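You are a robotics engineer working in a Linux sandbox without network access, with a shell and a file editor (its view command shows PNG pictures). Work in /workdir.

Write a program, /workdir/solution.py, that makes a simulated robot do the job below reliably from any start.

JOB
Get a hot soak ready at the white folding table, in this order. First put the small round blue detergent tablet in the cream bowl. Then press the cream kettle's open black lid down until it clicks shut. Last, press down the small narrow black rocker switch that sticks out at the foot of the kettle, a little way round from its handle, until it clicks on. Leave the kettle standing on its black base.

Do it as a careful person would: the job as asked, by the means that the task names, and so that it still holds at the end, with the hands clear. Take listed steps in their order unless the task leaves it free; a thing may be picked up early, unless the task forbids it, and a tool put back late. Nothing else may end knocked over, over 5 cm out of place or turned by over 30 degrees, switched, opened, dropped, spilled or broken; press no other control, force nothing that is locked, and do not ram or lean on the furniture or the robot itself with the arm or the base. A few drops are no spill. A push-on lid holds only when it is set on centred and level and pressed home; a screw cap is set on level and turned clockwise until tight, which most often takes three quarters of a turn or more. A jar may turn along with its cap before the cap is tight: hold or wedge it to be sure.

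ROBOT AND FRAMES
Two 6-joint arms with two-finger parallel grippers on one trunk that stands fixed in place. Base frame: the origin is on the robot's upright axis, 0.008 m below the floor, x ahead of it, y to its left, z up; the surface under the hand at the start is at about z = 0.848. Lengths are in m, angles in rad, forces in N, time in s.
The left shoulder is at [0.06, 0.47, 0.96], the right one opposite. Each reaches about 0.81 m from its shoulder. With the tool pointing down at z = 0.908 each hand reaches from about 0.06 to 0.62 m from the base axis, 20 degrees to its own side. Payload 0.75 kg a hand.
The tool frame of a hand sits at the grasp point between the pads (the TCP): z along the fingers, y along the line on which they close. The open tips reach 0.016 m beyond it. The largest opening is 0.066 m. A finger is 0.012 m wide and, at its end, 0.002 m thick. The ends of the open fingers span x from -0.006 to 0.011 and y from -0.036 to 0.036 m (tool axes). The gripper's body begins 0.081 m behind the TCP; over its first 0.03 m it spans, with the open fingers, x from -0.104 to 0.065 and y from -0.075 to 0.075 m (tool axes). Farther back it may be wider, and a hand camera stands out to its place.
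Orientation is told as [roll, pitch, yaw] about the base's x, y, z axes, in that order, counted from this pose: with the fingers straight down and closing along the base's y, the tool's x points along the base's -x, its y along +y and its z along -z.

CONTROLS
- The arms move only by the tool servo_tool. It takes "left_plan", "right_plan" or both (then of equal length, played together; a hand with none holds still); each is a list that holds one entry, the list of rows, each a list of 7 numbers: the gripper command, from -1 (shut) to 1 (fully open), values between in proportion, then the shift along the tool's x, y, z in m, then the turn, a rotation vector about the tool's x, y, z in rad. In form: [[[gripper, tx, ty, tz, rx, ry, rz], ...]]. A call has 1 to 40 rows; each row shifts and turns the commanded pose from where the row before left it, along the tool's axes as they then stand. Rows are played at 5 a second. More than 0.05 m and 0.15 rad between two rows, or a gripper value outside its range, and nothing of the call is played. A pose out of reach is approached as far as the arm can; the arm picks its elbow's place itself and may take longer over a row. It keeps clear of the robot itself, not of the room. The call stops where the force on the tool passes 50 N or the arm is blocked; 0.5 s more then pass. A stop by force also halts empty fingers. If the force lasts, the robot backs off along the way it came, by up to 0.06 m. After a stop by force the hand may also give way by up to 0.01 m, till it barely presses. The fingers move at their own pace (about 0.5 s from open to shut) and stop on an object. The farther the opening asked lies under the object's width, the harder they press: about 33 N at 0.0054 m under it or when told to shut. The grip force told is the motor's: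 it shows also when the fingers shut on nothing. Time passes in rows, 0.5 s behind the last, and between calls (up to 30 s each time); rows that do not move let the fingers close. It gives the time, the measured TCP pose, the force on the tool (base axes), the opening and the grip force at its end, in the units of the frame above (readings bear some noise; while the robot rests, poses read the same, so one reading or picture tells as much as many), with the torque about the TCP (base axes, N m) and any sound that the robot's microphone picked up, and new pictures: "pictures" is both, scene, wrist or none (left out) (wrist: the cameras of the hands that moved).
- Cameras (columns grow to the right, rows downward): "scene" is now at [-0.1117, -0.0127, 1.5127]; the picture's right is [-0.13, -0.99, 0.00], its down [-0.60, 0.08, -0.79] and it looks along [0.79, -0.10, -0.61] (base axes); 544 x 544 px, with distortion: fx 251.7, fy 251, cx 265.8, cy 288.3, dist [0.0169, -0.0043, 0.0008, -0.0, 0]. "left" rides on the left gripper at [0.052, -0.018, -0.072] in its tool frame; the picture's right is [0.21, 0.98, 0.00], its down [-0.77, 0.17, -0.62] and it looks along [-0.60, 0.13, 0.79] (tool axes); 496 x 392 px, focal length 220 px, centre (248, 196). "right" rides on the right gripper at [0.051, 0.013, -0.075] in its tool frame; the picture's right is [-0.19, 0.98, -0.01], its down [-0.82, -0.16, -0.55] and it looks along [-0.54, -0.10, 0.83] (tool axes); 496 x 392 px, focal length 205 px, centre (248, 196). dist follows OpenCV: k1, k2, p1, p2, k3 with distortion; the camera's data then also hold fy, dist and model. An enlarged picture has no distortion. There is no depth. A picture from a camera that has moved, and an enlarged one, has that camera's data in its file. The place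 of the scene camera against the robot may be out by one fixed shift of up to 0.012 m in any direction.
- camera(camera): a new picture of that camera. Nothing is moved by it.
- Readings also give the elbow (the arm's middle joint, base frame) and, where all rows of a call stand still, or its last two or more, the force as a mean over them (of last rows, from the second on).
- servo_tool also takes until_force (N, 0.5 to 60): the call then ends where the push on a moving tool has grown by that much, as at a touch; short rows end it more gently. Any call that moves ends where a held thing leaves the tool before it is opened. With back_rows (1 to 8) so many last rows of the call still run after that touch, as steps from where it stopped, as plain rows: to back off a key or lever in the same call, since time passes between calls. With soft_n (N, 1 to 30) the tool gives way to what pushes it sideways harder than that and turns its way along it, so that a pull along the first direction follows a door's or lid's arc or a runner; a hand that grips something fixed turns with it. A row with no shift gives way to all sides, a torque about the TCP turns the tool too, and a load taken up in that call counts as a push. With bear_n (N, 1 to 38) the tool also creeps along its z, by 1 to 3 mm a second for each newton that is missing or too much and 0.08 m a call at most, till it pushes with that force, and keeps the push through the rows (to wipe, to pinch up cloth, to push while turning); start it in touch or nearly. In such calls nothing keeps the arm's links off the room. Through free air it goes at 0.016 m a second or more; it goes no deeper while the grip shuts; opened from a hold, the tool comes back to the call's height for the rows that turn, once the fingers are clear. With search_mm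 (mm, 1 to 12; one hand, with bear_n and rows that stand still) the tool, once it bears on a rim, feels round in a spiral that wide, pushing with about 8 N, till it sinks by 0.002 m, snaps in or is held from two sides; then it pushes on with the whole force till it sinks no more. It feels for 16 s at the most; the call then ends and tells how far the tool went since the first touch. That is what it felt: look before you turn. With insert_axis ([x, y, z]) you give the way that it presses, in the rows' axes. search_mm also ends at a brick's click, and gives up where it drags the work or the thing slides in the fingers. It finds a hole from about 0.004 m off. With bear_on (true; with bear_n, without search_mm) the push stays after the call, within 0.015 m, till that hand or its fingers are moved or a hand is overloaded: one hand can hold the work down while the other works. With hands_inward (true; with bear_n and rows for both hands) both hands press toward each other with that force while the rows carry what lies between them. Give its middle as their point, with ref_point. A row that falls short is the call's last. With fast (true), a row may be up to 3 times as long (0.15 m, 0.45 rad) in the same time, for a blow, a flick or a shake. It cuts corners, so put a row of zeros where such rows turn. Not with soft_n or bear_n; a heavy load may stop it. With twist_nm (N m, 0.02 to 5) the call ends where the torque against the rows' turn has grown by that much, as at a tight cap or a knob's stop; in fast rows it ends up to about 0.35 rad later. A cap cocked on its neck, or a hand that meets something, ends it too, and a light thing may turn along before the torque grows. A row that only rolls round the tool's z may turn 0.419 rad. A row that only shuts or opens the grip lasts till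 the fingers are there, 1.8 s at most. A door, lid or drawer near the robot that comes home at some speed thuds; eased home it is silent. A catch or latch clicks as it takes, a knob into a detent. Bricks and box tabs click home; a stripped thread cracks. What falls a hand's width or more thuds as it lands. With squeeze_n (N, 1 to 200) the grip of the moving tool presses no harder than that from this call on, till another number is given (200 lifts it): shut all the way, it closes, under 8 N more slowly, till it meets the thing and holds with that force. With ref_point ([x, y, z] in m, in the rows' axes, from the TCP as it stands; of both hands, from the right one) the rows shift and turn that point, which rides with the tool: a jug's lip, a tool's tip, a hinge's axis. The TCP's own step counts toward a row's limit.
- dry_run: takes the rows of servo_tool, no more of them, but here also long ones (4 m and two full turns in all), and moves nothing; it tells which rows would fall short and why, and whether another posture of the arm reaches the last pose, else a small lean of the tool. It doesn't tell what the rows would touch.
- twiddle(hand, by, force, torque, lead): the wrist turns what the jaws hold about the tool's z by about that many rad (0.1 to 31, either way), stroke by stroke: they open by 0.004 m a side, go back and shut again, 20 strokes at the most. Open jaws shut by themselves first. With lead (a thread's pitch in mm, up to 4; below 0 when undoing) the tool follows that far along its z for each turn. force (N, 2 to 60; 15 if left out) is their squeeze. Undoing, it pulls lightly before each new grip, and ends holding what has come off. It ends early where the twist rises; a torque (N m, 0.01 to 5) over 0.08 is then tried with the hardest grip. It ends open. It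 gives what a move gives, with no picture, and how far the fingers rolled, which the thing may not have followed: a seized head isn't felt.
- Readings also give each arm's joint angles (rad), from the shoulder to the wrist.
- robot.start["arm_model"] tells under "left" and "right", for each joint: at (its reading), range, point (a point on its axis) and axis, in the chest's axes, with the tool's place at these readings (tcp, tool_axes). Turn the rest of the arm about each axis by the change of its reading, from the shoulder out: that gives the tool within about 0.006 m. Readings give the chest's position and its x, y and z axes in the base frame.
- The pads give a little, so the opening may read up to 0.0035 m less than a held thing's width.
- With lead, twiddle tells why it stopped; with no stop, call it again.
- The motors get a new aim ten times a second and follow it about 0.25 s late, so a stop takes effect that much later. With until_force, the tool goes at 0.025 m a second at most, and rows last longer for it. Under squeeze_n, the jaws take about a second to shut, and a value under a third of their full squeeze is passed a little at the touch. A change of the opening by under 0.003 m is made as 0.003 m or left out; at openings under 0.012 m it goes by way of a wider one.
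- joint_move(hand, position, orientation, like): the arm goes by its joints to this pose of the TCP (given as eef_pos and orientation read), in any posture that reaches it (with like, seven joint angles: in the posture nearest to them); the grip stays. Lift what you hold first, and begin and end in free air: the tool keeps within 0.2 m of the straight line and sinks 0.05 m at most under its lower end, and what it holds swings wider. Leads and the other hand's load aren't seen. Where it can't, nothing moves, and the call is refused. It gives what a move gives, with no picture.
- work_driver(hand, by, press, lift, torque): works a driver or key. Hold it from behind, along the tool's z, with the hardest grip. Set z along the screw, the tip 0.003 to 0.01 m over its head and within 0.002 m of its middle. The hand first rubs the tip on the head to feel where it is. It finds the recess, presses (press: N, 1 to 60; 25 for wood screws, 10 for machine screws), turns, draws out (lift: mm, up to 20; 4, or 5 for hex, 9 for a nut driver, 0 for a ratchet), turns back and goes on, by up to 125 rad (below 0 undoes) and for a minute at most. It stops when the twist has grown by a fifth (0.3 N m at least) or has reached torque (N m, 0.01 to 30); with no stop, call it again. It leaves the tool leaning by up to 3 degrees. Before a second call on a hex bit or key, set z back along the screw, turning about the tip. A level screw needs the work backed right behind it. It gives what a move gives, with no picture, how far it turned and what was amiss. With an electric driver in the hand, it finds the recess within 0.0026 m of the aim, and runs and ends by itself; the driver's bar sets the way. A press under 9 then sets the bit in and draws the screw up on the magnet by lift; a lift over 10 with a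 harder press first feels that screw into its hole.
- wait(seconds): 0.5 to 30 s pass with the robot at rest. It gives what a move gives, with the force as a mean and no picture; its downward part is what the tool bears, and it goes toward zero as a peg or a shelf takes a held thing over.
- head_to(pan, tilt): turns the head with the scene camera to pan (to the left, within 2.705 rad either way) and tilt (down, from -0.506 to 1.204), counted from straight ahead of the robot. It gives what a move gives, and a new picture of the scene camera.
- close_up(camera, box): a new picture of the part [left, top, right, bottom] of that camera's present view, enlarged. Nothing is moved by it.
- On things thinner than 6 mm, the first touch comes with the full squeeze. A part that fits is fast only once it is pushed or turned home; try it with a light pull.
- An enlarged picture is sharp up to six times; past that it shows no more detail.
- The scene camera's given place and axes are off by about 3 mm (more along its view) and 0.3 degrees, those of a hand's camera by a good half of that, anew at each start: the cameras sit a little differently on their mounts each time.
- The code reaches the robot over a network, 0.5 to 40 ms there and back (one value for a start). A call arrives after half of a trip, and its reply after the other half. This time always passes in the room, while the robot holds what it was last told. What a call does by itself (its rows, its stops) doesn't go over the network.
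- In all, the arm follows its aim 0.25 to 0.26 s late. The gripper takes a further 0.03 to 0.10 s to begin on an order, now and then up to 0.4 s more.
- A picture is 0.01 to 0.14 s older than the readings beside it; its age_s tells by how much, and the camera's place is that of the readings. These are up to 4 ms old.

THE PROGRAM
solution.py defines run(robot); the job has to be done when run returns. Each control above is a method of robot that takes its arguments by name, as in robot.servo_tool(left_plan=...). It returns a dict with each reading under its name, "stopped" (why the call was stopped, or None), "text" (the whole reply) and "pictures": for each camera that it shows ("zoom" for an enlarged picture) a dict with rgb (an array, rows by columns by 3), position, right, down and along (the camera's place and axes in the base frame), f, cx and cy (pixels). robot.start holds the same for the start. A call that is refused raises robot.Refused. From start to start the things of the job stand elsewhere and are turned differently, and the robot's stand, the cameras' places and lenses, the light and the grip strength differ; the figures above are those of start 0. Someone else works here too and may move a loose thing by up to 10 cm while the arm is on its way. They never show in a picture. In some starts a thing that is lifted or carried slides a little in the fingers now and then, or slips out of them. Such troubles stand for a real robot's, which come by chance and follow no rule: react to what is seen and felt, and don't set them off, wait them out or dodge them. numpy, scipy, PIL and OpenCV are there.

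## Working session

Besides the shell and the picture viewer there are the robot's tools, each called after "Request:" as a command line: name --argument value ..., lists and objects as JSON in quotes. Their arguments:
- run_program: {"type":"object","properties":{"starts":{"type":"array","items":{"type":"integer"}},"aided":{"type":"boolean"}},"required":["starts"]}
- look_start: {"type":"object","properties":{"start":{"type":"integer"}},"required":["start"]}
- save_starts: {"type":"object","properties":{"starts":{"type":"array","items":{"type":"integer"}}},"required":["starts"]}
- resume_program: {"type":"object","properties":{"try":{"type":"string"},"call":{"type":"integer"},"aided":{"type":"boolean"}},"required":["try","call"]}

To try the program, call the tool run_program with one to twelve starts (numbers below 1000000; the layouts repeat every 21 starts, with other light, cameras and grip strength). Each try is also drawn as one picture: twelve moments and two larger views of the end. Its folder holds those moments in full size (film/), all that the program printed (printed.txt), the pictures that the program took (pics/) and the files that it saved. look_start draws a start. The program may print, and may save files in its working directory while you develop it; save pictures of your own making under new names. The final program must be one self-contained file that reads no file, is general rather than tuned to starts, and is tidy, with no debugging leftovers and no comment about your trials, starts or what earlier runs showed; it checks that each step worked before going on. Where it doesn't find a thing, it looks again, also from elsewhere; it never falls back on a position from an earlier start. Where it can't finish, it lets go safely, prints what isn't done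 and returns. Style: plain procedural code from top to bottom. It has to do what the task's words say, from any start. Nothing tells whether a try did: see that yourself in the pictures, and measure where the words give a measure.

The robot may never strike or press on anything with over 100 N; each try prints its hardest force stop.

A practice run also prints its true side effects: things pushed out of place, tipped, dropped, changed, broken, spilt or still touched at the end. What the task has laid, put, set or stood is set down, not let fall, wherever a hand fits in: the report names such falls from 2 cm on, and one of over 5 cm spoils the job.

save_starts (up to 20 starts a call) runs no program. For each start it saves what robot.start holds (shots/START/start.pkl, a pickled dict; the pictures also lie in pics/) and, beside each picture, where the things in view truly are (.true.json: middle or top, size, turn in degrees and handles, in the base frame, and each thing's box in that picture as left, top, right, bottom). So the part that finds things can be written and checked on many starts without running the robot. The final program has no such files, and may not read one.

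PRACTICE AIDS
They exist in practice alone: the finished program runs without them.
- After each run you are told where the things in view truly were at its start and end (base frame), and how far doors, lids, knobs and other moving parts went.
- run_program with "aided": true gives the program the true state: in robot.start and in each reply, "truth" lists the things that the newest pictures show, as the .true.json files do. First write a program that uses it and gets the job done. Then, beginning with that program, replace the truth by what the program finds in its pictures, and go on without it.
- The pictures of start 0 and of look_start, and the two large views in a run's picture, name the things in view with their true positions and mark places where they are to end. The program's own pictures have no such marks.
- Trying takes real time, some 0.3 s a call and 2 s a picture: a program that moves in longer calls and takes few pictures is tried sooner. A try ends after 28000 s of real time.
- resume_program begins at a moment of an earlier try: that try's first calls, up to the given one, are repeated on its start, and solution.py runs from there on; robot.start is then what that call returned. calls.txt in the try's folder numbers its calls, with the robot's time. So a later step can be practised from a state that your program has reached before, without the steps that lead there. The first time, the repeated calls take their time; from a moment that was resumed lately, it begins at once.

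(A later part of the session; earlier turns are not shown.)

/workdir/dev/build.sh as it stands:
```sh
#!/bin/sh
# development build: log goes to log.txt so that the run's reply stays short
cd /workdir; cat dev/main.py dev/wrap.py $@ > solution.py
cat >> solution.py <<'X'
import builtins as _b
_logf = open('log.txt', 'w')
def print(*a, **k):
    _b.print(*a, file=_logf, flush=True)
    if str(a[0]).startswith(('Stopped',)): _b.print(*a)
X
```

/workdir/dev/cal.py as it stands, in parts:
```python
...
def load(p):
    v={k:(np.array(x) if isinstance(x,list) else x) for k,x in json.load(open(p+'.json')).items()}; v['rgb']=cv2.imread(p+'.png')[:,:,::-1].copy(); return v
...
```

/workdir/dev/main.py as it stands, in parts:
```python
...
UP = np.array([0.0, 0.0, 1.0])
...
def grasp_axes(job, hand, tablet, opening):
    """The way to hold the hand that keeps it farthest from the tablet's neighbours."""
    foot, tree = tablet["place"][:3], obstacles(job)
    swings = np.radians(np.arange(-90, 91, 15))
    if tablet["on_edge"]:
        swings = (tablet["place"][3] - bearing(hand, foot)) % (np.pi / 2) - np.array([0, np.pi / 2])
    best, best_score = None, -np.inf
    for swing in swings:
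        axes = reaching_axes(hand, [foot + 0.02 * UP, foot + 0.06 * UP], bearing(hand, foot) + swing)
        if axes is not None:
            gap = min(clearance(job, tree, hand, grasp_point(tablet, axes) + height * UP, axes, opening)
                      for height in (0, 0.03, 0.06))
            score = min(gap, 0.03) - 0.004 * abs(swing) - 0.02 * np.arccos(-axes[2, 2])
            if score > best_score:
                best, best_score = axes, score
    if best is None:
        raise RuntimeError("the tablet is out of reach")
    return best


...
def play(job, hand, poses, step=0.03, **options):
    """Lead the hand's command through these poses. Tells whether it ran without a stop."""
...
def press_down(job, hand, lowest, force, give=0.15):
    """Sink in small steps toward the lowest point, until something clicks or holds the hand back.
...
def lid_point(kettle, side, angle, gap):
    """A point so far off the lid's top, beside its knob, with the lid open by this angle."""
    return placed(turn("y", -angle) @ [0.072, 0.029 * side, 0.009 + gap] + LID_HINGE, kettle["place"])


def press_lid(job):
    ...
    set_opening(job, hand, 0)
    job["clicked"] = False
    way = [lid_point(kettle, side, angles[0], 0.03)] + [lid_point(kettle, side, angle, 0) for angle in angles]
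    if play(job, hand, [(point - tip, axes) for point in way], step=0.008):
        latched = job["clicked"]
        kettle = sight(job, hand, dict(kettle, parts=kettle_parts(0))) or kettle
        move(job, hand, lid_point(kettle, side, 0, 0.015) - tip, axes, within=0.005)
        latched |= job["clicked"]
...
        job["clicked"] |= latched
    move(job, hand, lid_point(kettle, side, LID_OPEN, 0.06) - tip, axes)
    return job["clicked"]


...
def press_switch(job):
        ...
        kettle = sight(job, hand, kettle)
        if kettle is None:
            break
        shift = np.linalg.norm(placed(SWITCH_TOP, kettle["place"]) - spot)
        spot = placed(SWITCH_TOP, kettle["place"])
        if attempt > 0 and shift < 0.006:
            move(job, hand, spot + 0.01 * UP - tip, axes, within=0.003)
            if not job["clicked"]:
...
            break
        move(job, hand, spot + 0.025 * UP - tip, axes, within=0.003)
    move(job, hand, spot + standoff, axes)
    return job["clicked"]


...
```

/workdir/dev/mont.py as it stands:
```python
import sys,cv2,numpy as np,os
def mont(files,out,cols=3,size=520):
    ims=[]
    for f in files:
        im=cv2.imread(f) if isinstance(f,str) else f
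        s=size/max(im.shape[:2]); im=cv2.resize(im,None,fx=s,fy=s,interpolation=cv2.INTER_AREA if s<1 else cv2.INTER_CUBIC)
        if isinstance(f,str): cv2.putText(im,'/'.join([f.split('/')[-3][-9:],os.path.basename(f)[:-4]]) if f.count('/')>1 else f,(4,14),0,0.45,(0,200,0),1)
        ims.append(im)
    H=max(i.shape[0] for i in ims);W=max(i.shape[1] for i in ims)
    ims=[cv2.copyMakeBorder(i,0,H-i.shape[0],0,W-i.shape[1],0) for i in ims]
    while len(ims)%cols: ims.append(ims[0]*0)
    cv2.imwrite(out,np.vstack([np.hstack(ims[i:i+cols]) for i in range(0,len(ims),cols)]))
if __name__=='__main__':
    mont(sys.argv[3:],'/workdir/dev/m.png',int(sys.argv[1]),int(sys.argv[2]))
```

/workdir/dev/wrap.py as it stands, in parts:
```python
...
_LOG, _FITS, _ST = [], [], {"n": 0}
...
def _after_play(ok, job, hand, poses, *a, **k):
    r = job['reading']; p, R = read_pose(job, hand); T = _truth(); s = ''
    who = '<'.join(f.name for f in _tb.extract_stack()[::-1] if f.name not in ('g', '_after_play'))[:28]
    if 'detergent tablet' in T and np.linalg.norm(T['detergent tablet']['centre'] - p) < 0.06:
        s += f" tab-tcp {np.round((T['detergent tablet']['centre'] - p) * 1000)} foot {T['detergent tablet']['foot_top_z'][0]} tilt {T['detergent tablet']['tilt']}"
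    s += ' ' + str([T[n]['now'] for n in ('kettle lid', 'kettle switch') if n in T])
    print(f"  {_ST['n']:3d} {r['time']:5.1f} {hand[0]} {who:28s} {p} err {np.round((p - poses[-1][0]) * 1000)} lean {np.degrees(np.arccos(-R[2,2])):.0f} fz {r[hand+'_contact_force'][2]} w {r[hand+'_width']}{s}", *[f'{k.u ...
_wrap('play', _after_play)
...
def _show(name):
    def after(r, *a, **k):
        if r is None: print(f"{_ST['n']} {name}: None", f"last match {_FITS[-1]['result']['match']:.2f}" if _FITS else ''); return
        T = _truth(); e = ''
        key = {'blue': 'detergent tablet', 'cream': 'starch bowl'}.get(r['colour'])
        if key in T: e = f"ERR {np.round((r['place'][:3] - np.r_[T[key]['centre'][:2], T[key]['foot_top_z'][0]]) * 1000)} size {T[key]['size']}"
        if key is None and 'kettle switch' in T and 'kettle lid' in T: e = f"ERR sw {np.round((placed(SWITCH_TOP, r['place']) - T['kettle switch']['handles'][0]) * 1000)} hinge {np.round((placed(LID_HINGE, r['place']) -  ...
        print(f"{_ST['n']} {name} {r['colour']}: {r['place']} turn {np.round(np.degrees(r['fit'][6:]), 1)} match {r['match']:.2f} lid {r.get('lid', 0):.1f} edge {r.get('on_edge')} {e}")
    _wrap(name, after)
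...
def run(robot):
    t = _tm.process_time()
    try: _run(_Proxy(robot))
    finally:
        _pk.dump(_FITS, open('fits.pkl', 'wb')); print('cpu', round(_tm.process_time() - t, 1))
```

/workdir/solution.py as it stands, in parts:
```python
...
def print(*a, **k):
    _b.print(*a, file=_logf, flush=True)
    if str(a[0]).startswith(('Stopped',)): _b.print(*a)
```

View /workdir/dev/m.png

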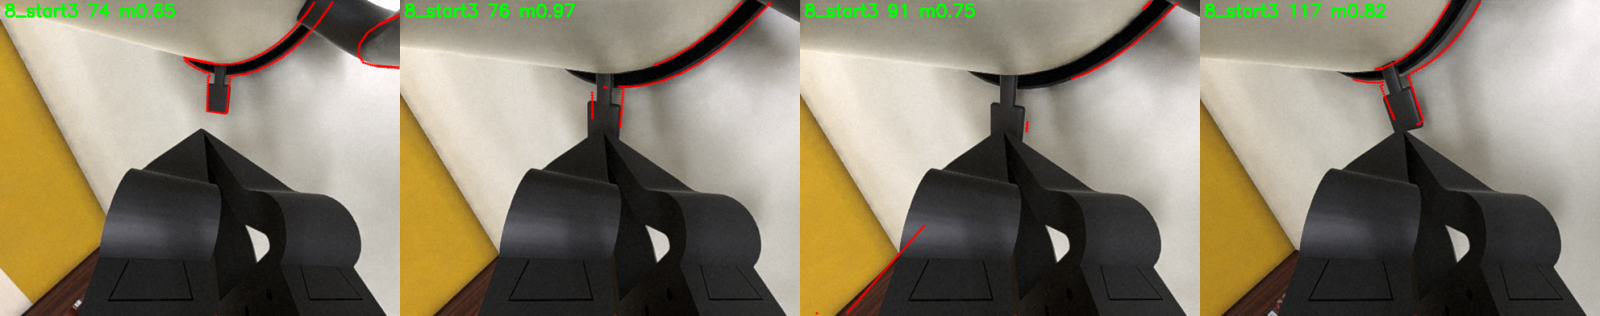

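```bash
cd /workdir && ls shots/0 shots/0/pics; cat shots/0/pics/*scene*true* | head -c 2500; echo; sed -n '/Done: shut/,$p' runs/008_start6/log.txt | tail -22 | cut -c1-170; sed -n '/Done: shut/,$p' runs/008_start2/log.txt | tail -11 | cut -c1-170; ls runs/008_start6 runs/008_start6/pics | head -70; head -c 1500 runs/008_start6/calls.txt
```

```text
shots/0:
pics
start.pkl

shots/0/pics:
000_left.json
000_left.png
000_left.true.json
000_right.json
000_right.png
000_right.true.json
000_scene.json
000_scene.png
000_scene.true.json
{"time_s": 0.0, "things": [{"name": "detergent tablet", "centre": [0.338, -0.395, 0.857], "size": [0.035, 0.033, 0.017], "yaw": 35.0, "tilt": 0, "foot_top_z": [0.848, 0.865], "box": [363, 351, 376, 363]}, {"name": "kettle lid", "centre": [0.504, -0.017, 1.124], "handles": [[0.482, -0.016, 1.144]], "moves": "turns", "axis": [0.0, -1.0, 0.0], "pivot": [0.495, -0.016, 1.066], "now": 81.8, "shut_open": [0.0, 82.0], "box": [218, 247, 260, 284]}, {"name": "kettle switch", "centre": [0.501, 0.082, 0.887], "handles": [[0.498, 0.086, 0.891]], "moves": "turns", "axis": [-0.87, -0.5, 0.0], "pivot": [0.521, 0.047, 0.887], "now": 0.0, "shut_open": [0.0, 14.0], "box": [208, 321, 224, 331]}, {"name": "starch bowl", "centre": [0.518, -0.288, 0.886], "size": [0.14, 0.14, 0.076], "yaw": -86.0, "tilt": 0, "foot_top_z": [0.848, 0.924], "box": [301, 293, 342, 330]}]}
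81 sight black: [0.5547 0.0903 0.8301 0.1638 1.021  0.9992] turn [5.2 4.6 6.4] match 0.84 lid 0.0 edge None ERR sw [  3.  -2. -10.] hinge [ 0.  2. -7.]
   82  88.9 l move<press_switch<switch_on< [0.4782 0.1883 0.9125] err [-3.  3. -2.] lean 34 fz -1.2 w 0.0 [-0.0, 0.0]
   83  89.6 l move<press_switch<switch_on< [0.4769 0.1863 0.9128] err [-1.  3. -1.] lean 34 fz 0.1 w 0.0 [-0.0, 0.0]
84 sight black: [0.5532 0.0911 0.8312 0.1595 1.021  0.9992] turn [5.6 4.5 6.3] match 0.89 lid 0.0 edge None ERR sw [ 2. -0. -9.] hinge [-1.  3. -6.]
   85  90.4 l move<press_switch<switch_on< [0.4769 0.186  0.9039] err [1. 1. 4.] lean 35 fz 6.2 w 0.0 [-0.0, 0.0]
   86  91.2 l move<press_switch<switch_on< [0.4744 0.1875 0.8978] err [2. 1. 4.] lean 35 fz 7.2 w 0.0 [-0.0, 0.0]
   87  91.9 l press_down<press_switch<swit [0.4748 0.1872 0.8975] err [2. 0. 7.] lean 35 fz 9.5 w 0.0 [-0.0, 0.1]
   88  92.6 l press_down<press_switch<swit [0.4753 0.187  0.8973] err [ 3. -0. 10.] lean 36 fz 11.1 w 0.0 [-0.0, 0.2]
   89  93.3 l press_down<press_switch<swit [0.4763 0.1866 0.8969] err [ 4. -1. 13.] lean 36 fz 14.1 w 0.0 [-0.0, 0.3]
   90  94.0 l press_down<press_switch<swit [0.4775 0.186  0.8967] err [ 5. -1. 17.] lean 37 fz 16.1 w 0.0 [-0.0, 0.5]
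   91  94.7 l press_down<press_switch<swit [0.4788 0.1854 0.8965] err [ 6. -2. 21.] lean 37 fz 18.2 w 0.0 [-0.0, 0.6]
   92  95.4 l press_down<press_switch<swit [0.4798 0.1847 0.8961] err [ 7. -2. 25.] lean 38 fz 21.3 w 0.0 [-0.0, 0.7]
   93  96.1 l press_down<press_switch<swit [0.4816 0.1839 0.8959] err [ 9. -3. 30.] lean 39 fz 24.0 w 0.0 [-0.0, 0.8]
   94  96.8 l press_down<press_switch<swit [0.4813 0.1841 0.8847] err [ 9. -3. 24.] lean 38 fz 21.8 w 0.0 [-0.0, 14.0] HEARD:click
   95  98.8 l move<press_switch<switch_on< [0.4432 0.2071 0.9339] err [  1.  -0. -11.] lean 34 fz -2.0 w 0.0 [-0.0, 14.0]
   96  99.9 l move<press_switch<switch_on< [0.4449 0.2053 0.9625] err [ -5.   1. -17.] lean 33 fz -10.3 w 0.0 [-0.0, 14.0]
96 press_switch -> True
   97 103.0 l travel<rest<switch_on<run<ru [0.3026 0.4685 1.1543] err [ 3. -1. -6.] lean 1 fz -9.1 w 0.0 [-0.0, 14.0]
99 find_kettle black: [0.5667 0.0896 0.8416 0.1423 1.0236 0.9954] turn [0. 0. 0.] match 0.83 lid 0.0 edge None ERR sw [14.  3. 12.] hinge [12.  6.  4.]
101 lamp_lit -> True
Done: switch the kettle on
cpu 7.7
   87  86.2 l press_down<press_switch<swit [0.5516 0.0793 0.896 ] err [ 6. -1. 20.] lean 37 fz 15.8 w 0.0 [-0.0, 0.8]
   88  86.9 l press_down<press_switch<swit [0.5529 0.0783 0.8961] err [ 7. -2. 26.] lean 38 fz 17.8 w 0.0 [-0.0, 0.8]
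   89  87.6 l press_down<press_switch<swit [0.5532 0.0781 0.8871] err [ 8. -3. 24.] lean 38 fz 16.9 w 0.0 [-0.0, 14.0] HEARD:click
   90  89.5 l move<press_switch<switch_on< [0.5192 0.1041 0.9374] err [  2.   0. -21.] lean 33 fz -3.0 w 0.0 [-0.0, 14.0]
   91  90.8 l move<press_switch<switch_on< [0.5204 0.1023 0.9773] err [ -2.   1. -26.] lean 32 fz -8.1 w 0.0 [-0.0, 14.0]
91 press_switch -> True
   92  94.6 l travel<rest<switch_on<run<ru [0.3029 0.4687 1.1576] err [ 3. -1. -2.] lean 0 fz 7.7 w 0.0 [-0.0, 14.0]
94 find_kettle black: [ 0.5692 -0.0394  0.8455 -0.4145  1.0311  1.0083] turn [0. 0. 0.] match 0.69 lid 0.0 edge None ERR sw [ 8. -8. 14.] hinge [ 6. -4.  7.]
96 lamp_lit -> True
Done: switch the kettle on
cpu 4.9
runs/008_start6:
calls.txt
film
film.png
fits.pkl
log.txt
pics
printed.txt
solution.py

runs/008_start6/pics:
000_left.json
000_left.png
000_right.json
000_right.png
000_scene.json
000_scene.png
001_scene.json
001_scene.png
002_scene.json
002_scene.png
003_zoom.json
003_zoom.png
004_scene.json
004_scene.png
005_zoom.json
005_zoom.png
006_scene.json
006_scene.png
007_zoom.json
007_zoom.png
008_scene.json
008_scene.png
010_right.json
010_right.png
013_right.json
013_right.png
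016_right.json
016_right.png
018_right.json
018_right.png
025_scene.json
025_scene.png
026_zoom.json
026_zoom.png
027_right.json
027_right.png
036_right.json
036_right.png
039_scene.json
039_scene.png
040_zoom.json
040_zoom.png
041_scene.json
041_scene.png
042_zoom.json
042_zoom.png
043_scene.json
043_scene.png
044_zoom.json
044_zoom.png
045_scene.json
045_scene.png
046_zoom.json
046_zoom.png
048_left.json
048_left.png
053_left.json
053_left.png
061_scene.json
1 1.1 s head_to
2 1.1 s camera
3 1.2 s close_up
4 1.7 s camera
5 1.8 s close_up
6 1.9 s camera
7 2.0 s close_up
8 2.1 s camera
9 4.7 s servo_tool
10 4.7 s camera
11 6.3 s servo_tool
12 7.0 s servo_tool
13 7.0 s camera
14 8.0 s servo_tool
15 8.0 s camera
16 9.0 s servo_tool
17 9.0 s camera
18 11.2 s servo_tool
19 13.7 s servo_tool
20 14.6 s servo_tool
21 19.1 s servo_tool
22 19.1 s camera
23 19.2 s close_up
24 19.3 s camera
25 21.1 s servo_tool
26 22.1 s servo_tool
27 23.0 s servo_tool
28 28.7 s servo_tool
29 30.2 s servo_tool
30 31.7 s servo_tool
31 32.4 s servo_tool
32 32.4 s camera
33 37.0 s servo_tool
34 37.0 s camera
35 37.1 s close_up
36 37.6 s camera
37 37.7 s close_up
38 37.8 s camera
39 37.9 s close_up
40 38.6 s camera
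41 38.7 s close_up
42 42.5 s servo_tool
43 42.5 s camera
44 46.5 s servo_tool
45 52.2 s servo_tool
46 52.3 s camera
47 53.3 s servo_tool
48 54.0 s servo_tool
49 54.8 s servo_tool
50 55.5 s servo_tool
51 58.2 s servo_tool
52 61.5 s servo_tool
53 61.6 s camera
54 61.7 s close_up
55 63.2 s servo_tool
56 66.1 s servo_tool
57 66.1 s camera
58 68.0 s servo_tool
59 68.0 s camera
60 68.8 s servo_tool
61 69.5 s servo_tool
62 70.2 s servo_tool
63 70.9 s servo_tool
64 71.8 s servo_tool
65 72.5 s servo_tool
66 73.3 s servo_tool
67 74.0 s servo_tool
68 74.7 s servo_tool
69 75.4 s servo_tool
70 77.1 s servo_tool
71 78.2 s servo_tool
72 81.5 s servo_tool
73 81.5 s camera
74 81.6 s close_up
75 82.2 s camera
76 82.3 s close_up
77 83.2 s servo_tool
78 86.2 s servo_tool
7
```

```bash
cd /workdir && python dev/showfits.py 3 640 008_start3:74 008_start5:64,66 008_start6:57,59 008_start2:67
```

```text
(no output)
```

View /workdir/dev/m.png

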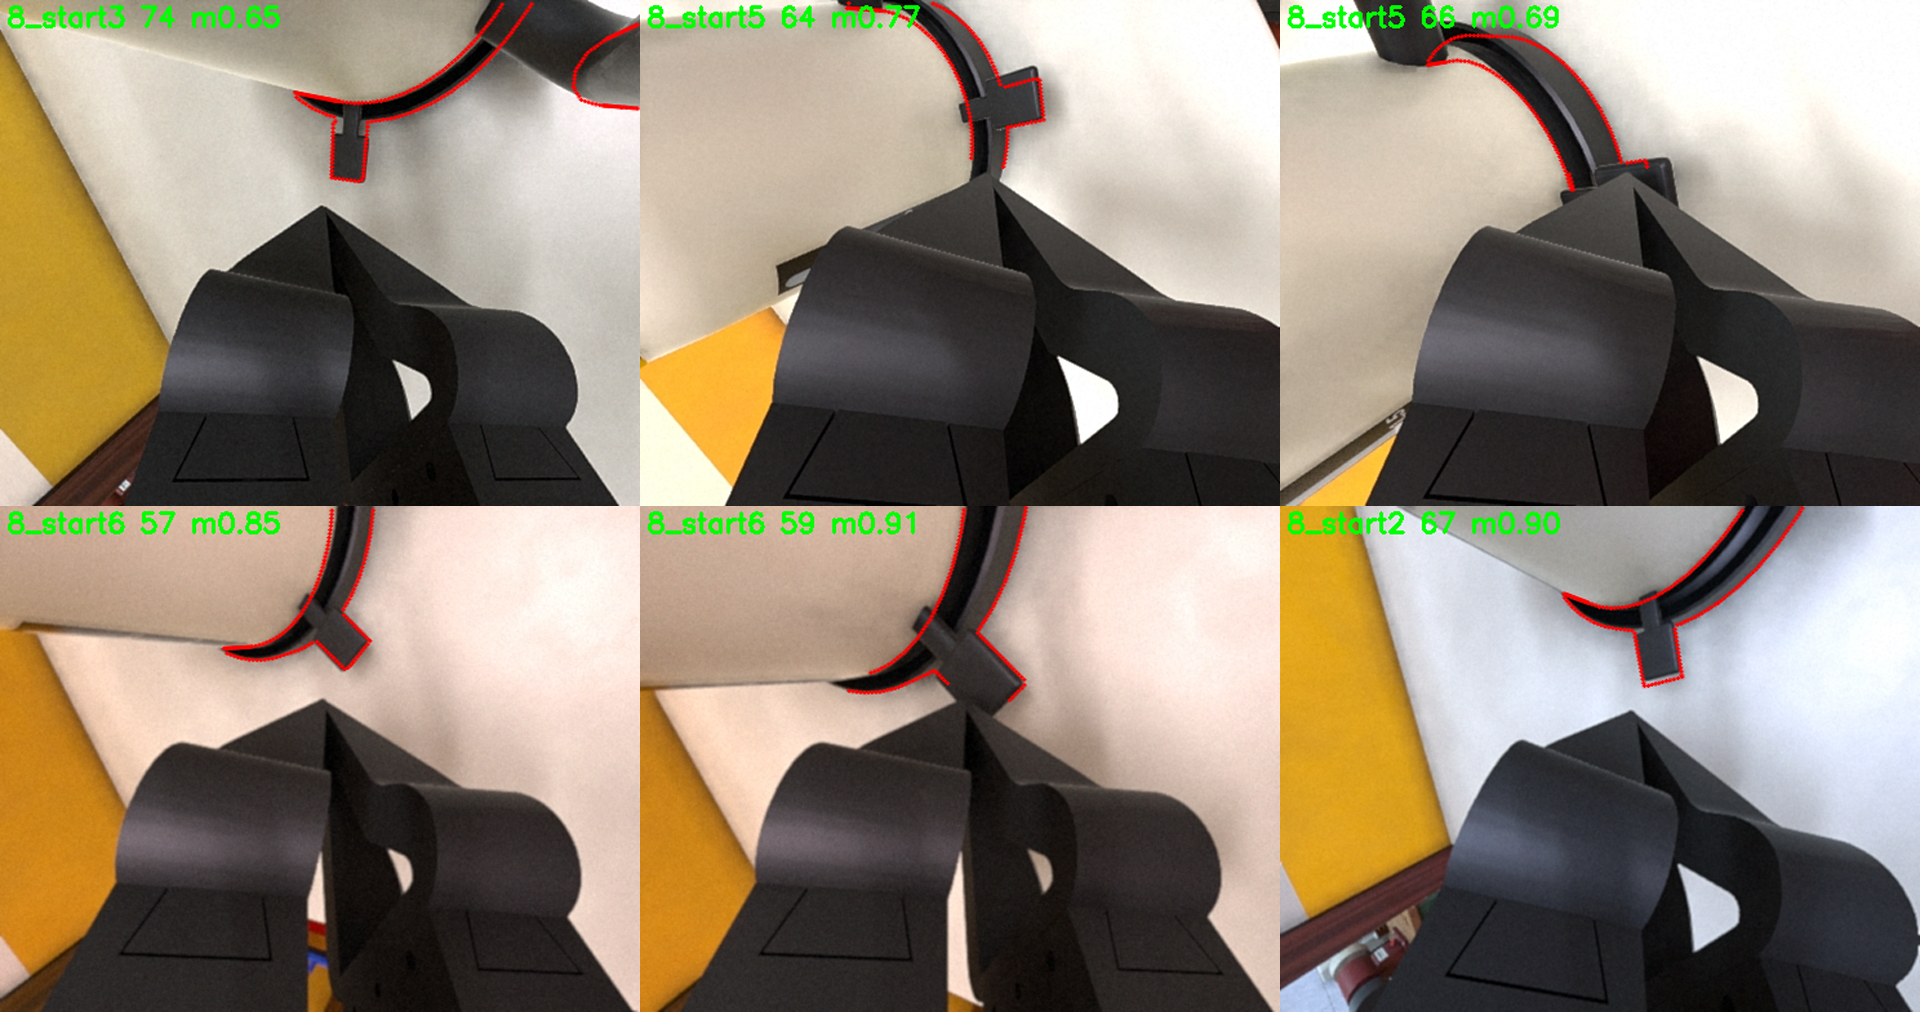

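```bash
cd /workdir && cat > dev/ed.py <<'E'
class Ed:
    def __init__(s, path='/workdir/dev/main.py'): s.p = path; s.t = open(path).read()
    def rep(s, a, b, n=1):
        assert s.t.count(a) == n, (a, s.t.count(a)); s.t = s.t.replace(a, b)
    def func(s, name, text):
        import re
        m = re.search(r'^def %s\(.*?(?=^\n\n(?:def |# ---)|\Z)' % name, s.t, re.S | re.M); assert m, name
        s.t = s.t[:m.start()] + text.strip('\n') + '\n' + s.t[m.end():] if text else s.t[:m.start()] + s.t[m.end() + 2:]
    def save(s): open(s.p, 'w').write(s.t)
E
python - <<'E'
import sys; sys.path.insert(0,'/workdir/dev')
from ed import Ed
e=Ed()
e.rep('0.02 * np.arccos(-axes[2, 2])','0.02 * np.hypot(*axes[:2, 2])')
e.rep('''        press_down(job, hand, lid_point(kettle, side, 0, -0.035) - tip, 12 if latched else 45)
''','''        back = job["command"][hand]
        press_down(job, hand, lid_point(kettle, side, 0, -0.035) - tip, 12 if latched else 45)
        play(job, hand, [(back[0] + 0.025 * UP, back[1])], 0.015)
''')
e.rep('''                press_down(job, hand, spot - 0.022 * UP - tip, 25)
''','''                back = job["command"][hand]
                press_down(job, hand, spot - 0.022 * UP - tip, 45)
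                play(job, hand, [(back[0] + 0.025 * UP, back[1])], 0.015)
''')
e.save()
w=Ed('/workdir/dev/wrap.py')
w.rep('''    s += ' ' + str(''','''    _LOG.append(dict({k: v for k, v in r.items() if k not in ('pictures', 'text')}, n=_ST['n'], hand=hand, command=poses[-1], who=who, truth=T))
    if 'kettle switch' in T and 'kettle lid' in T:
        k_ = np.r_[T['kettle switch']['pivot'], T['kettle lid']['pivot']]; d_ = np.round((k_ - _ST.get('k', k_)) * 1000); _ST['k'] = k_
        if np.abs(d_).max() > 0: s += f" KETTLE MOVED {d_}"
    if 'starch bowl' in T:
        k_ = np.array(T['starch bowl']['centre']); d_ = np.round((k_ - _ST.get('b', k_)) * 1000); _ST['b'] = k_
        if np.abs(d_).max() > 0: s += f" BOWL MOVED {d_} tilt {T['starch bowl']['tilt']}"
    s += ' ' + str(''')
w.rep('''fz {r[hand+'_contact_force'][2]}''','''F {np.round(r[hand+'_contact_force']).astype(int)}''')
w.rep('''    who = '<'.join(f.name for f in _tb.extract_stack()[::-1] if f.name not in ('g', '_after_play'))[:28]''','''    who = '<'.join([f.name for f in _tb.extract_stack()[::-1] if f.name not in ('g', '_after_play')][:2])''')
w.rep('{who:28s}','{who}')
w.rep('''        _pk.dump(_FITS''','''        _pk.dump(dict(log=_LOG, model=robot.start['arm_model']), open('readings.pkl', 'wb'))
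        _pk.dump(_FITS''')
w.rep(''' lid {r.get('lid', 0):.1f} edge {r.get('on_edge')} {e}''','''{' lid %.1f' % r['lid'] if 'lid' in r else ''}{' ON EDGE' if r.get('on_edge') else ''} {e}''')
w.save()
E
sh dev/build.sh; python - <<'E'
import pickle
s=pickle.load(open('/workdir/shots/0/start.pkl','rb')); print(s['arm_model']['left']); print([k for k in s])
E
```

```text
{'at': [0.00244, -0.33685, 0.0, 1.58563, -0.00175, 1.89997, 0.00192], 'range': [[-3.05433, 3.05433], [-1.81514, 1.22173], [0.0, 0.0], [0.03491, 3.10669], [-3.05433, 3.05433], [-1.8326, 2.19911], [-3.05433, 3.05433]], 'point': [[0.06, 0.47, -0.0481], [0.06, 0.47, 0.0], [0.06, 0.47, 0.0], [0.017, 0.4701, 0.3028], [0.2067, 0.4696, 0.3661], [0.3016, 0.4694, 0.3978], [0.3008, 0.4696, 0.293]], 'axis': [[0.0, 0.0, -1.0], [0.0024, 1.0, 0.0], [0.0, 0.0, 0.0], [0.0024, 1.0, 0.0], [-0.9486, 0.0023, -0.3165], [0.0018, 1.0, 0.0017], [0.0072, -0.0017, 1.0]], 'slides': [False, False, False, False, False, False, False], 'tcp': [0.3002, 0.4698, 0.198], 'tool_axes': [[-1.0, -0.0009, 0.0064], [-0.0009, 1.0, 0.0017], [-0.0064, 0.0017, -1.0]]}
['stopped', 'text', 'time', 'left_eef_pos', 'left_orientation', 'left_contact_force', 'left_moment', 'left_width', 'left_finger_force', 'left_joint angles', 'left_elbow', 'right_eef_pos', 'right_orientation', 'right_contact_force', 'right_moment', 'right_width', 'right_finger_force', 'right_joint angles', 'right_elbow', 'chest position', 'chest axes', 'head pan, tilt', 'pictures', 'arm_model']
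```

Request:
run_program --starts '[3,5,7,8]' --aided true

```text
start 3: the program ran to its end; ended at 196 s after 209 calls; force stops 3, the hardest at 50 N; side effects: kettle base was pushed out of place; kettle was pushed out of place; picture: runs/009_start3/film.png
truly, at the start (base frame, m): detergent tablet middle [0.392, -0.419, 0.844], turned 23.0 degrees; starch bowl top [0.553, -0.291, 0.839], turned -118.0 degrees; kettle lid middle [0.516, -0.031, 1.088], turned to 81.8 degrees (shut 0.0, open 82.0); kettle switch middle [0.518, 0.059, 0.87], turned to -0.0 degrees (shut 0.0, open 14.0); flat basin stopper middle [0.307, -0.221, 0.848], turned 87.0 degrees; kettle middle [0.536, -0.032, 0.941], turned 177.0 degrees; starch bowl middle [0.554, -0.291, 0.872], turned -118.0 degrees
truly, at the end (base frame, m): detergent tablet middle [0.553, -0.294, 0.848], turned -15.0 degrees; starch bowl top [0.555, -0.286, 0.839], turned -117.0 degrees; kettle lid middle [0.582, -0.1, 1.034], turned to -0.0 degrees (shut 0.0, open 82.0); kettle switch middle [0.517, -0.02, 0.87], turned to -0.0 degrees (shut 0.0, open 14.0); flat basin stopper middle [0.307, -0.221, 0.848], turned 87.0 degrees; starch bowl middle [0.555, -0.287, 0.872], turned -117.0 degrees
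truly, parts that move: kettle lid turns from 0 (shut) to 82 (open) degrees: 81.8 at the start, -0 to 81.8 on the way, -0 at the end; kettle switch turns from 0 (shut) to 14 (open) degrees: -0 at the start, -0 to 14 on the way, -0 at the end
Stopped: the switch did not come on. Not done: switch the kettle on

start 5: the program ran to its end; ended at 149 s after 153 calls; force stops 2, the hardest at 50 N; side effects: none; picture: runs/009_start5/film.png
truly, at the start (base frame, m): detergent tablet middle [0.294, -0.265, 0.84], turned 164.0 degrees; kettle lid middle [0.496, 0.008, 1.089], turned to 81.8 degrees (shut 0.0, open 82.0); kettle switch middle [0.496, 0.101, 0.867], turned to -0.0 degrees (shut 0.0, open 14.0); starch bowl middle [0.488, -0.265, 0.869], turned -72.0 degrees
truly, at the end (base frame, m): detergent tablet middle [0.489, -0.267, 0.844], turned 147.0 degrees; starch bowl top [0.488, -0.265, 0.835], turned -72.0 degrees; kettle lid middle [0.545, 0.018, 1.035], turned to -0.0 degrees (shut 0.0, open 82.0); kettle switch middle [0.479, 0.1, 0.867], turned to -0.0 degrees (shut 0.0, open 14.0); starch bowl middle [0.488, -0.265, 0.869], turned -72.0 degrees
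truly, parts that move: kettle lid turns from 0 (shut) to 82 (open) degrees: 81.8 at the start, -0 to 81.8 on the way, -0 at the end; kettle switch turns from 0 (shut) to 14 (open) degrees: -0 at the start, -0 to 3.2 on the way, -0 at the end
Stopped: the switch did not come on. Not done: switch the kettle on

start 7: the program ran to its end; ended at 98 s after 92 calls; force stops 0; side effects: none; picture: runs/009_start7/film.png
truly, at the start (base frame, m): detergent tablet middle [0.333, -0.305, 0.843], turned -92.0 degrees; kettle lid middle [0.538, -0.006, 1.112], turned to 81.8 degrees (shut 0.0, open 82.0); kettle switch middle [0.541, 0.093, 0.873], turned to 0.0 degrees (shut 0.0, open 14.0)
truly, at the end (base frame, m): detergent tablet middle [0.621, -0.197, 0.847], turned -95.0 degrees; kettle lid middle [0.589, -0.011, 1.053], turned to -0.0 degrees (shut 0.0, open 82.0); kettle switch middle [0.544, 0.09, 0.864], turned to 14.0 degrees (shut 0.0, open 14.0)
truly, parts that move: kettle lid turns from 0 (shut) to 82 (open) degrees: 81.8 at the start, -0 to 81.8 on the way, -0 at the end; kettle switch turns from 0 (shut) to 14 (open) degrees: 0 at the start, 0 to 14 on the way, 14 at the end

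start 8: the program ran to its end; ended at 85 s after 84 calls; force stops 0; side effects: none; picture: runs/009_start8/film.png
truly, at the start (base frame, m): detergent tablet middle [0.427, -0.214, 0.855], turned 162.0 degrees; kettle lid middle [0.509, 0.024, 1.138], turned to 81.7 degrees (shut 0.0, open 82.0); kettle switch middle [0.495, 0.126, 0.887], turned to 0.0 degrees (shut 0.0, open 14.0); starch bowl middle [0.518, -0.329, 0.884], turned 11.0 degrees
truly, at the end (base frame, m): detergent tablet middle [0.52, -0.332, 0.859], turned 157.0 degrees; kettle lid middle [0.562, 0.028, 1.076], turned to -0.0 degrees (shut 0.0, open 82.0); kettle switch middle [0.495, 0.123, 0.877], turned to 14.0 degrees (shut 0.0, open 14.0); starch bowl middle [0.518, -0.329, 0.884], turned 11.0 degrees; flat basin stopper middle [0.374, -0.15, 0.859], turned 96.0 degrees
truly, parts that move: kettle lid turns from 0 (shut) to 82 (open) degrees: 81.7 at the start, -0 to 81.7 on the way, -0 at the end; kettle switch turns from 0 (shut) to 14 (open) degrees: 0 at the start, 0 to 14 on the way, 14 at the end
```

```bash
cd /workdir && cat > dev/lg.sh <<'E'
#!/bin/sh
# lg.sh run from to
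sed -n "/$2/,/$3/p" /workdir/runs/$1/log.txt | sed 's/press_down</pd</; s/press_switch/sw/; s/press_lid/lid/; s/pick_tablet/pick/; s/ w 0.0 / /; s/  */ /g; s/\[ /[/g; s/\. / /g; s/\.\]/]/g; s/-0\.0\([],]\)/0\1/g; s/-0\([] ]\)/0\1/g' | cut -c1-190
E
chmod +x dev/lg.sh; dev/lg.sh 009_start3 'Done: shut' 'press_switch ->' | tail -32;  dev/lg.sh 009_start5 'Done: shut' 'press_switch ->' | tail -30; grep -n "14.0\]" runs/009_start3/log.txt | cut -c1-200
```

```text
Done: shut the kettle's lid
 65 68.6 l set_opening<sw [0.3004 0.47 1.1582] err [0 0 0] lean 0 F [-2 -1 -2] [0, 0.0]
 66 72.4 l travel<sw [0.4881 0.0879 0.9712] err [-2 5 -3] lean 34 F [-13 12 -3] [0, 0.0]
67 sight black: [0.564 -0.0288 0.8352 -0.0502 0.9088 1.0084] turn [0.8 1.1 1.3] match 0.95 lid 0.0 ERR sw [0 1 1] hinge [0 5 1]
 68 74.0 l move<sw [0.5118 0.0686 0.9102] err [-2 3 -6] lean 34 F [-14 12 1] [0, 0.0]
69 sight black: [0.5658 -0.0295 0.8347 -0.0508 0.9088 1.0084] turn [-0.4 1.1 0.7] match 0.95 lid 0.0 ERR sw [2 0 0] hinge [2 4 0]
 70 74.9 l move<sw [0.5165 0.0679 0.9024] err [0 1 -1] lean 35 F [-3 1 5] [0, 0.0]
 71 75.6 l move<sw [0.5155 0.0687 0.8978] err [2 0 0] lean 35 F [4 -3 6] [0, 0.0]
 72 76.3 l pd<sw [0.5144 0.0699 0.8947] err [1 0 0] lean 35 F [4 -4 5] [0, 0.0]
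 73 77.0 l pd<sw [0.5145 0.0699 0.8932] err [2 0 1] lean 35 F [2 -2 6] [0, 0.0]
 74 77.7 l pd<sw [0.5138 0.0703 0.89 ] err [1 1 1] lean 35 F [2 -3 6] [0, 0.0]
 75 78.5 l pd<sw [0.5146 0.0699 0.8888] err [2 1 3] lean 35 F [3 -4 10] [0, 0.1]
 76 79.2 l pd<sw [0.5152 0.0693 0.8889] err [3 0 7] lean 35 F [1 -2 10] KETTLE MOVED [1 -1 0 1 0 0] [0, 0.1]
 77 79.9 l pd<sw [0.5161 0.0689 0.8885] err [4 0 10] lean 36 F [2 -1 10] KETTLE MOVED [0 -1 0 0 -1 0] [0, 0.2]
 78 80.6 l pd<sw [0.5174 0.0681 0.8884] err [5 -1 14] lean 36 F [1 -2 14] KETTLE MOVED [1 -1 0 1 -1 0] [0, 0.2]
 79 81.3 l pd<sw [0.5182 0.0676 0.8882] err [6 -2 18] lean 37 F [0 -1 15] KETTLE MOVED [1 0 0 0 -1 0] [0, 0.3]
 80 82.0 l pd<sw [0.5192 0.0671 0.888 ] err [7 -2 23] lean 37 F [0 0 18] KETTLE MOVED [1 -1 0 1 0 0] [0, 0.4]
 81 82.7 l pd<sw [0.5209 0.0662 0.8875] err [8 -3 28] lean 38 F [1 -1 19] KETTLE MOVED [1 -2 0 0 0 1] [0, 0.4]
 82 83.5 l pd<sw [0.522 0.0649 0.8866] err [9 -4 32] lean 39 F [0 0 21] KETTLE MOVED [2 -1 0 0 1 0] [0, 0.5]
 83 84.2 l pd<sw [0.5236 0.0636 0.886 ] err [11 -6 38] lean 39 F [-2 1 24] KETTLE MOVED [1 -2 0 0 0 0] [0, 0.6]
 84 84.9 l pd<sw [0.5246 0.0627 0.8836] err [12 -7 43] lean 40 F [2 -1 25] KETTLE MOVED [1 -1 0 -5 8 2] [0, 0.6]
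 85 85.6 l pd<sw [0.5253 0.0637 0.8743] err [13 -6 40] lean 39 F [3 -1 24] KETTLE MOVED [0 1 -1 -21 37 -2] [0, 0.5]
 86 86.3 l pd<sw [0.526 0.0635 0.8738] err [13 -6 47] lean 40 F [-3 4 28] KETTLE MOVED [0 0 0 0 1 0] [0, 0.5]
 87 87.0 l pd<sw [0.5278 0.0622 0.8735] err [15 -7 54] lean 41 F [-8 8 32] KETTLE MOVED [1 -2 0 -1 -1 -1] [0, 0.3]
 88 87.8 l pd<sw [0.53 0.0605 0.8728] err [17 -9 62] lean 42 F [-6 8 34] KETTLE MOVED [2 -2 1 -4 -1 -2] [0, 0.4]
 89 88.5 l pd<sw [0.5322 0.0588 0.8723] err [20 -10 71] lean 43 F [-16 14 38] KETTLE MOVED [2 -1 0 -3 -2 -2] [0, 0.4]
 90 89.5 l pd<sw [0.5345 0.0562 0.8725] err [22 -13 81] lean 44 F [6 -5 3] KETTLE MOVED [3 -3 1 -8 -3 -4] [0, 0.2] STOPPED:stopped in row 1 (left hand): the force on the tool passed its limi
 91 90.8 l sw<switch_on [0.5114 0.0721 0.9015] err [-2 3 -21] lean 33 F [0 0 -10] KETTLE MOVED [-2 2 -1 53 -51 8] [0, 0]
 92 92.3 l move<sw [0.4958 0.0843 0.9758] err [1 -2 -14] lean 34 F [16 -14 -1] [0, 0]
92 sw -> False
Done: shut the kettle's lid
 62 64.2 l set_opening<sw [0.3044 0.4678 1.1574] err [4 -2 -3] lean 0 F [12 -1 8] [0, 0]
 63 67.9 l travel<sw [0.4687 0.1337 0.9659] err [-1 4 -2] lean 34 F [-11 10 -1] [0, 0]
64 sight black: [0.5508 0.0148 0.8226 -0.0147 0.9516 1.0001] turn [6.1 -1.6 -3.6] match 0.86 lid 0.0 ERR sw [5 4 -7] hinge [4 7 -5]
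 65 69.6 l move<sw [0.4918 0.1144 0.902 ] err [-2 2 -2] lean 34 F [-12 9 2] [0, 0]
66 sight black: [0.5532 0.0145 0.8242 -0.0135 0.9516 1.0001] turn [6.2 -0.7 -1.9] match 0.84 lid 0.0 ERR sw [8 3 -6] hinge [6 6 -3]
 67 70.5 l move<sw [0.4973 0.1139 0.8914] err [0 0 1] lean 35 F [-3 2 4] [0, 0]
 68 71.2 l move<sw [0.4968 0.1153 0.8885] err [1 -1 2] lean 35 F [2 -3 6] [0, 0]
 69 71.9 l pd<sw [0.4959 0.1158 0.8863] err [1 -1 3] lean 35 F [2 -3 6] [0, 0]
 70 72.6 l pd<sw [0.4966 0.1153 0.8858] err [2 -2 5] lean 35 F [0 -1 8] [0, 0.1]
 71 73.3 l pd<sw [0.4972 0.1153 0.8855] err [3 -2 8] lean 36 F [1 0 9] KETTLE MOVED [1 -1 0 0 0 0] [0, 0.1]
 72 74.0 l pd<sw [0.4978 0.115 0.8852] err [3 -2 11] lean 36 F [0 -2 12] [0, 0.2]
 73 74.7 l pd<sw [0.4995 0.1144 0.885 ] err [5 -3 15] lean 37 F [-3 2 14] KETTLE MOVED [1 -1 0 1 -1 0] [0, 0.3]
 74 75.4 l pd<sw [0.5008 0.1136 0.8847] err [6 -4 19] lean 37 F [1 -1 16] KETTLE MOVED [1 -1 0 0 0 0] [0, 0.4]
 75 76.1 l pd<sw [0.5023 0.1127 0.8845] err [8 -5 24] lean 38 F [1 0 18] KETTLE MOVED [1 -2 0 1 -1 0] [0, 0.5]
 76 76.8 l pd<sw [0.5034 0.112 0.8843] err [9 -5 29] lean 38 F [-2 2 20] KETTLE MOVED [1 0 0 0 -1 0] [0, 0.6]
 77 77.6 l pd<sw [0.505 0.1109 0.8835] err [10 -6 34] lean 39 F [-2 1 22] KETTLE MOVED [2 -2 0 0 1 0] [0, 0.6]
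 78 78.3 l pd<sw [0.5068 0.11 0.8833] err [12 -7 40] lean 40 F [-2 2 26] KETTLE MOVED [1 -1 0 0 0 1] [0, 0.7]
 79 79.0 l pd<sw [0.5083 0.109 0.8802] err [14 -8 44] lean 40 F [-1 1 27] KETTLE MOVED [1 -2 0 -5 11 2] [0, 0.8]
 80 79.7 l pd<sw [0.5082 0.1091 0.8699] err [14 -8 40] lean 40 F [-1 1 26] KETTLE MOVED [0 1 -1 -21 38 -2] [0, 0.7]
 81 80.4 l pd<sw [0.5091 0.1086 0.8694] err [14 -9 47] lean 40 F [-4 3 29] KETTLE MOVED [1 -1 0 -1 1 -1] [0, 0.6]
 82 81.1 l pd<sw [0.5111 0.1073 0.8689] err [16 -10 54] lean 41 F [-8 6 33] KETTLE MOVED [1 -1 0 0 0 0] [0, 0.3]
 83 81.8 l pd<sw [0.5133 0.1058 0.8684] err [19 -11 61] lean 42 F [-10 8 35] KETTLE MOVED [2 -2 0 -1 -1 -1] [0, 0.4]
 84 82.5 l pd<sw [0.5158 0.104 0.8677] err [21 -13 70] lean 43 F [-14 12 42] KETTLE MOVED [2 -2 0 0 0 -1] [0, 0.4]
 85 83.5 l pd<sw [0.5201 0.1005 0.8742] err [25 -17 86] lean 45 F [-3 1 3] KETTLE MOVED [5 -5 1 18 -24 5] [0, 0.3] STOPPED:stopped in row 1 (left hand): the force on the tool passed its limi
 86 84.9 l sw<switch_on [0.491 0.1211 0.8893] err [-5 4 -22] lean 32 F [-1 0 -9] KETTLE MOVED [-15 16 0 12 -26 -3] [0, 0]
 87 86.4 l move<sw [0.476 0.1326 0.9601] err [-2 3 -22] lean 32 F [0 0 -8] [0, 0]
87 sw -> False
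195:  201 187.2 l press_down<press_switch [0.5552 0.0389 0.8602] err [24. -6. 76.] lean 43 F [-13  16  35] w 0.0 KETTLE MOVED [ 1. -2.  0.  5.  2.  2.] [-0.0, 14.0] HEARD:click
```

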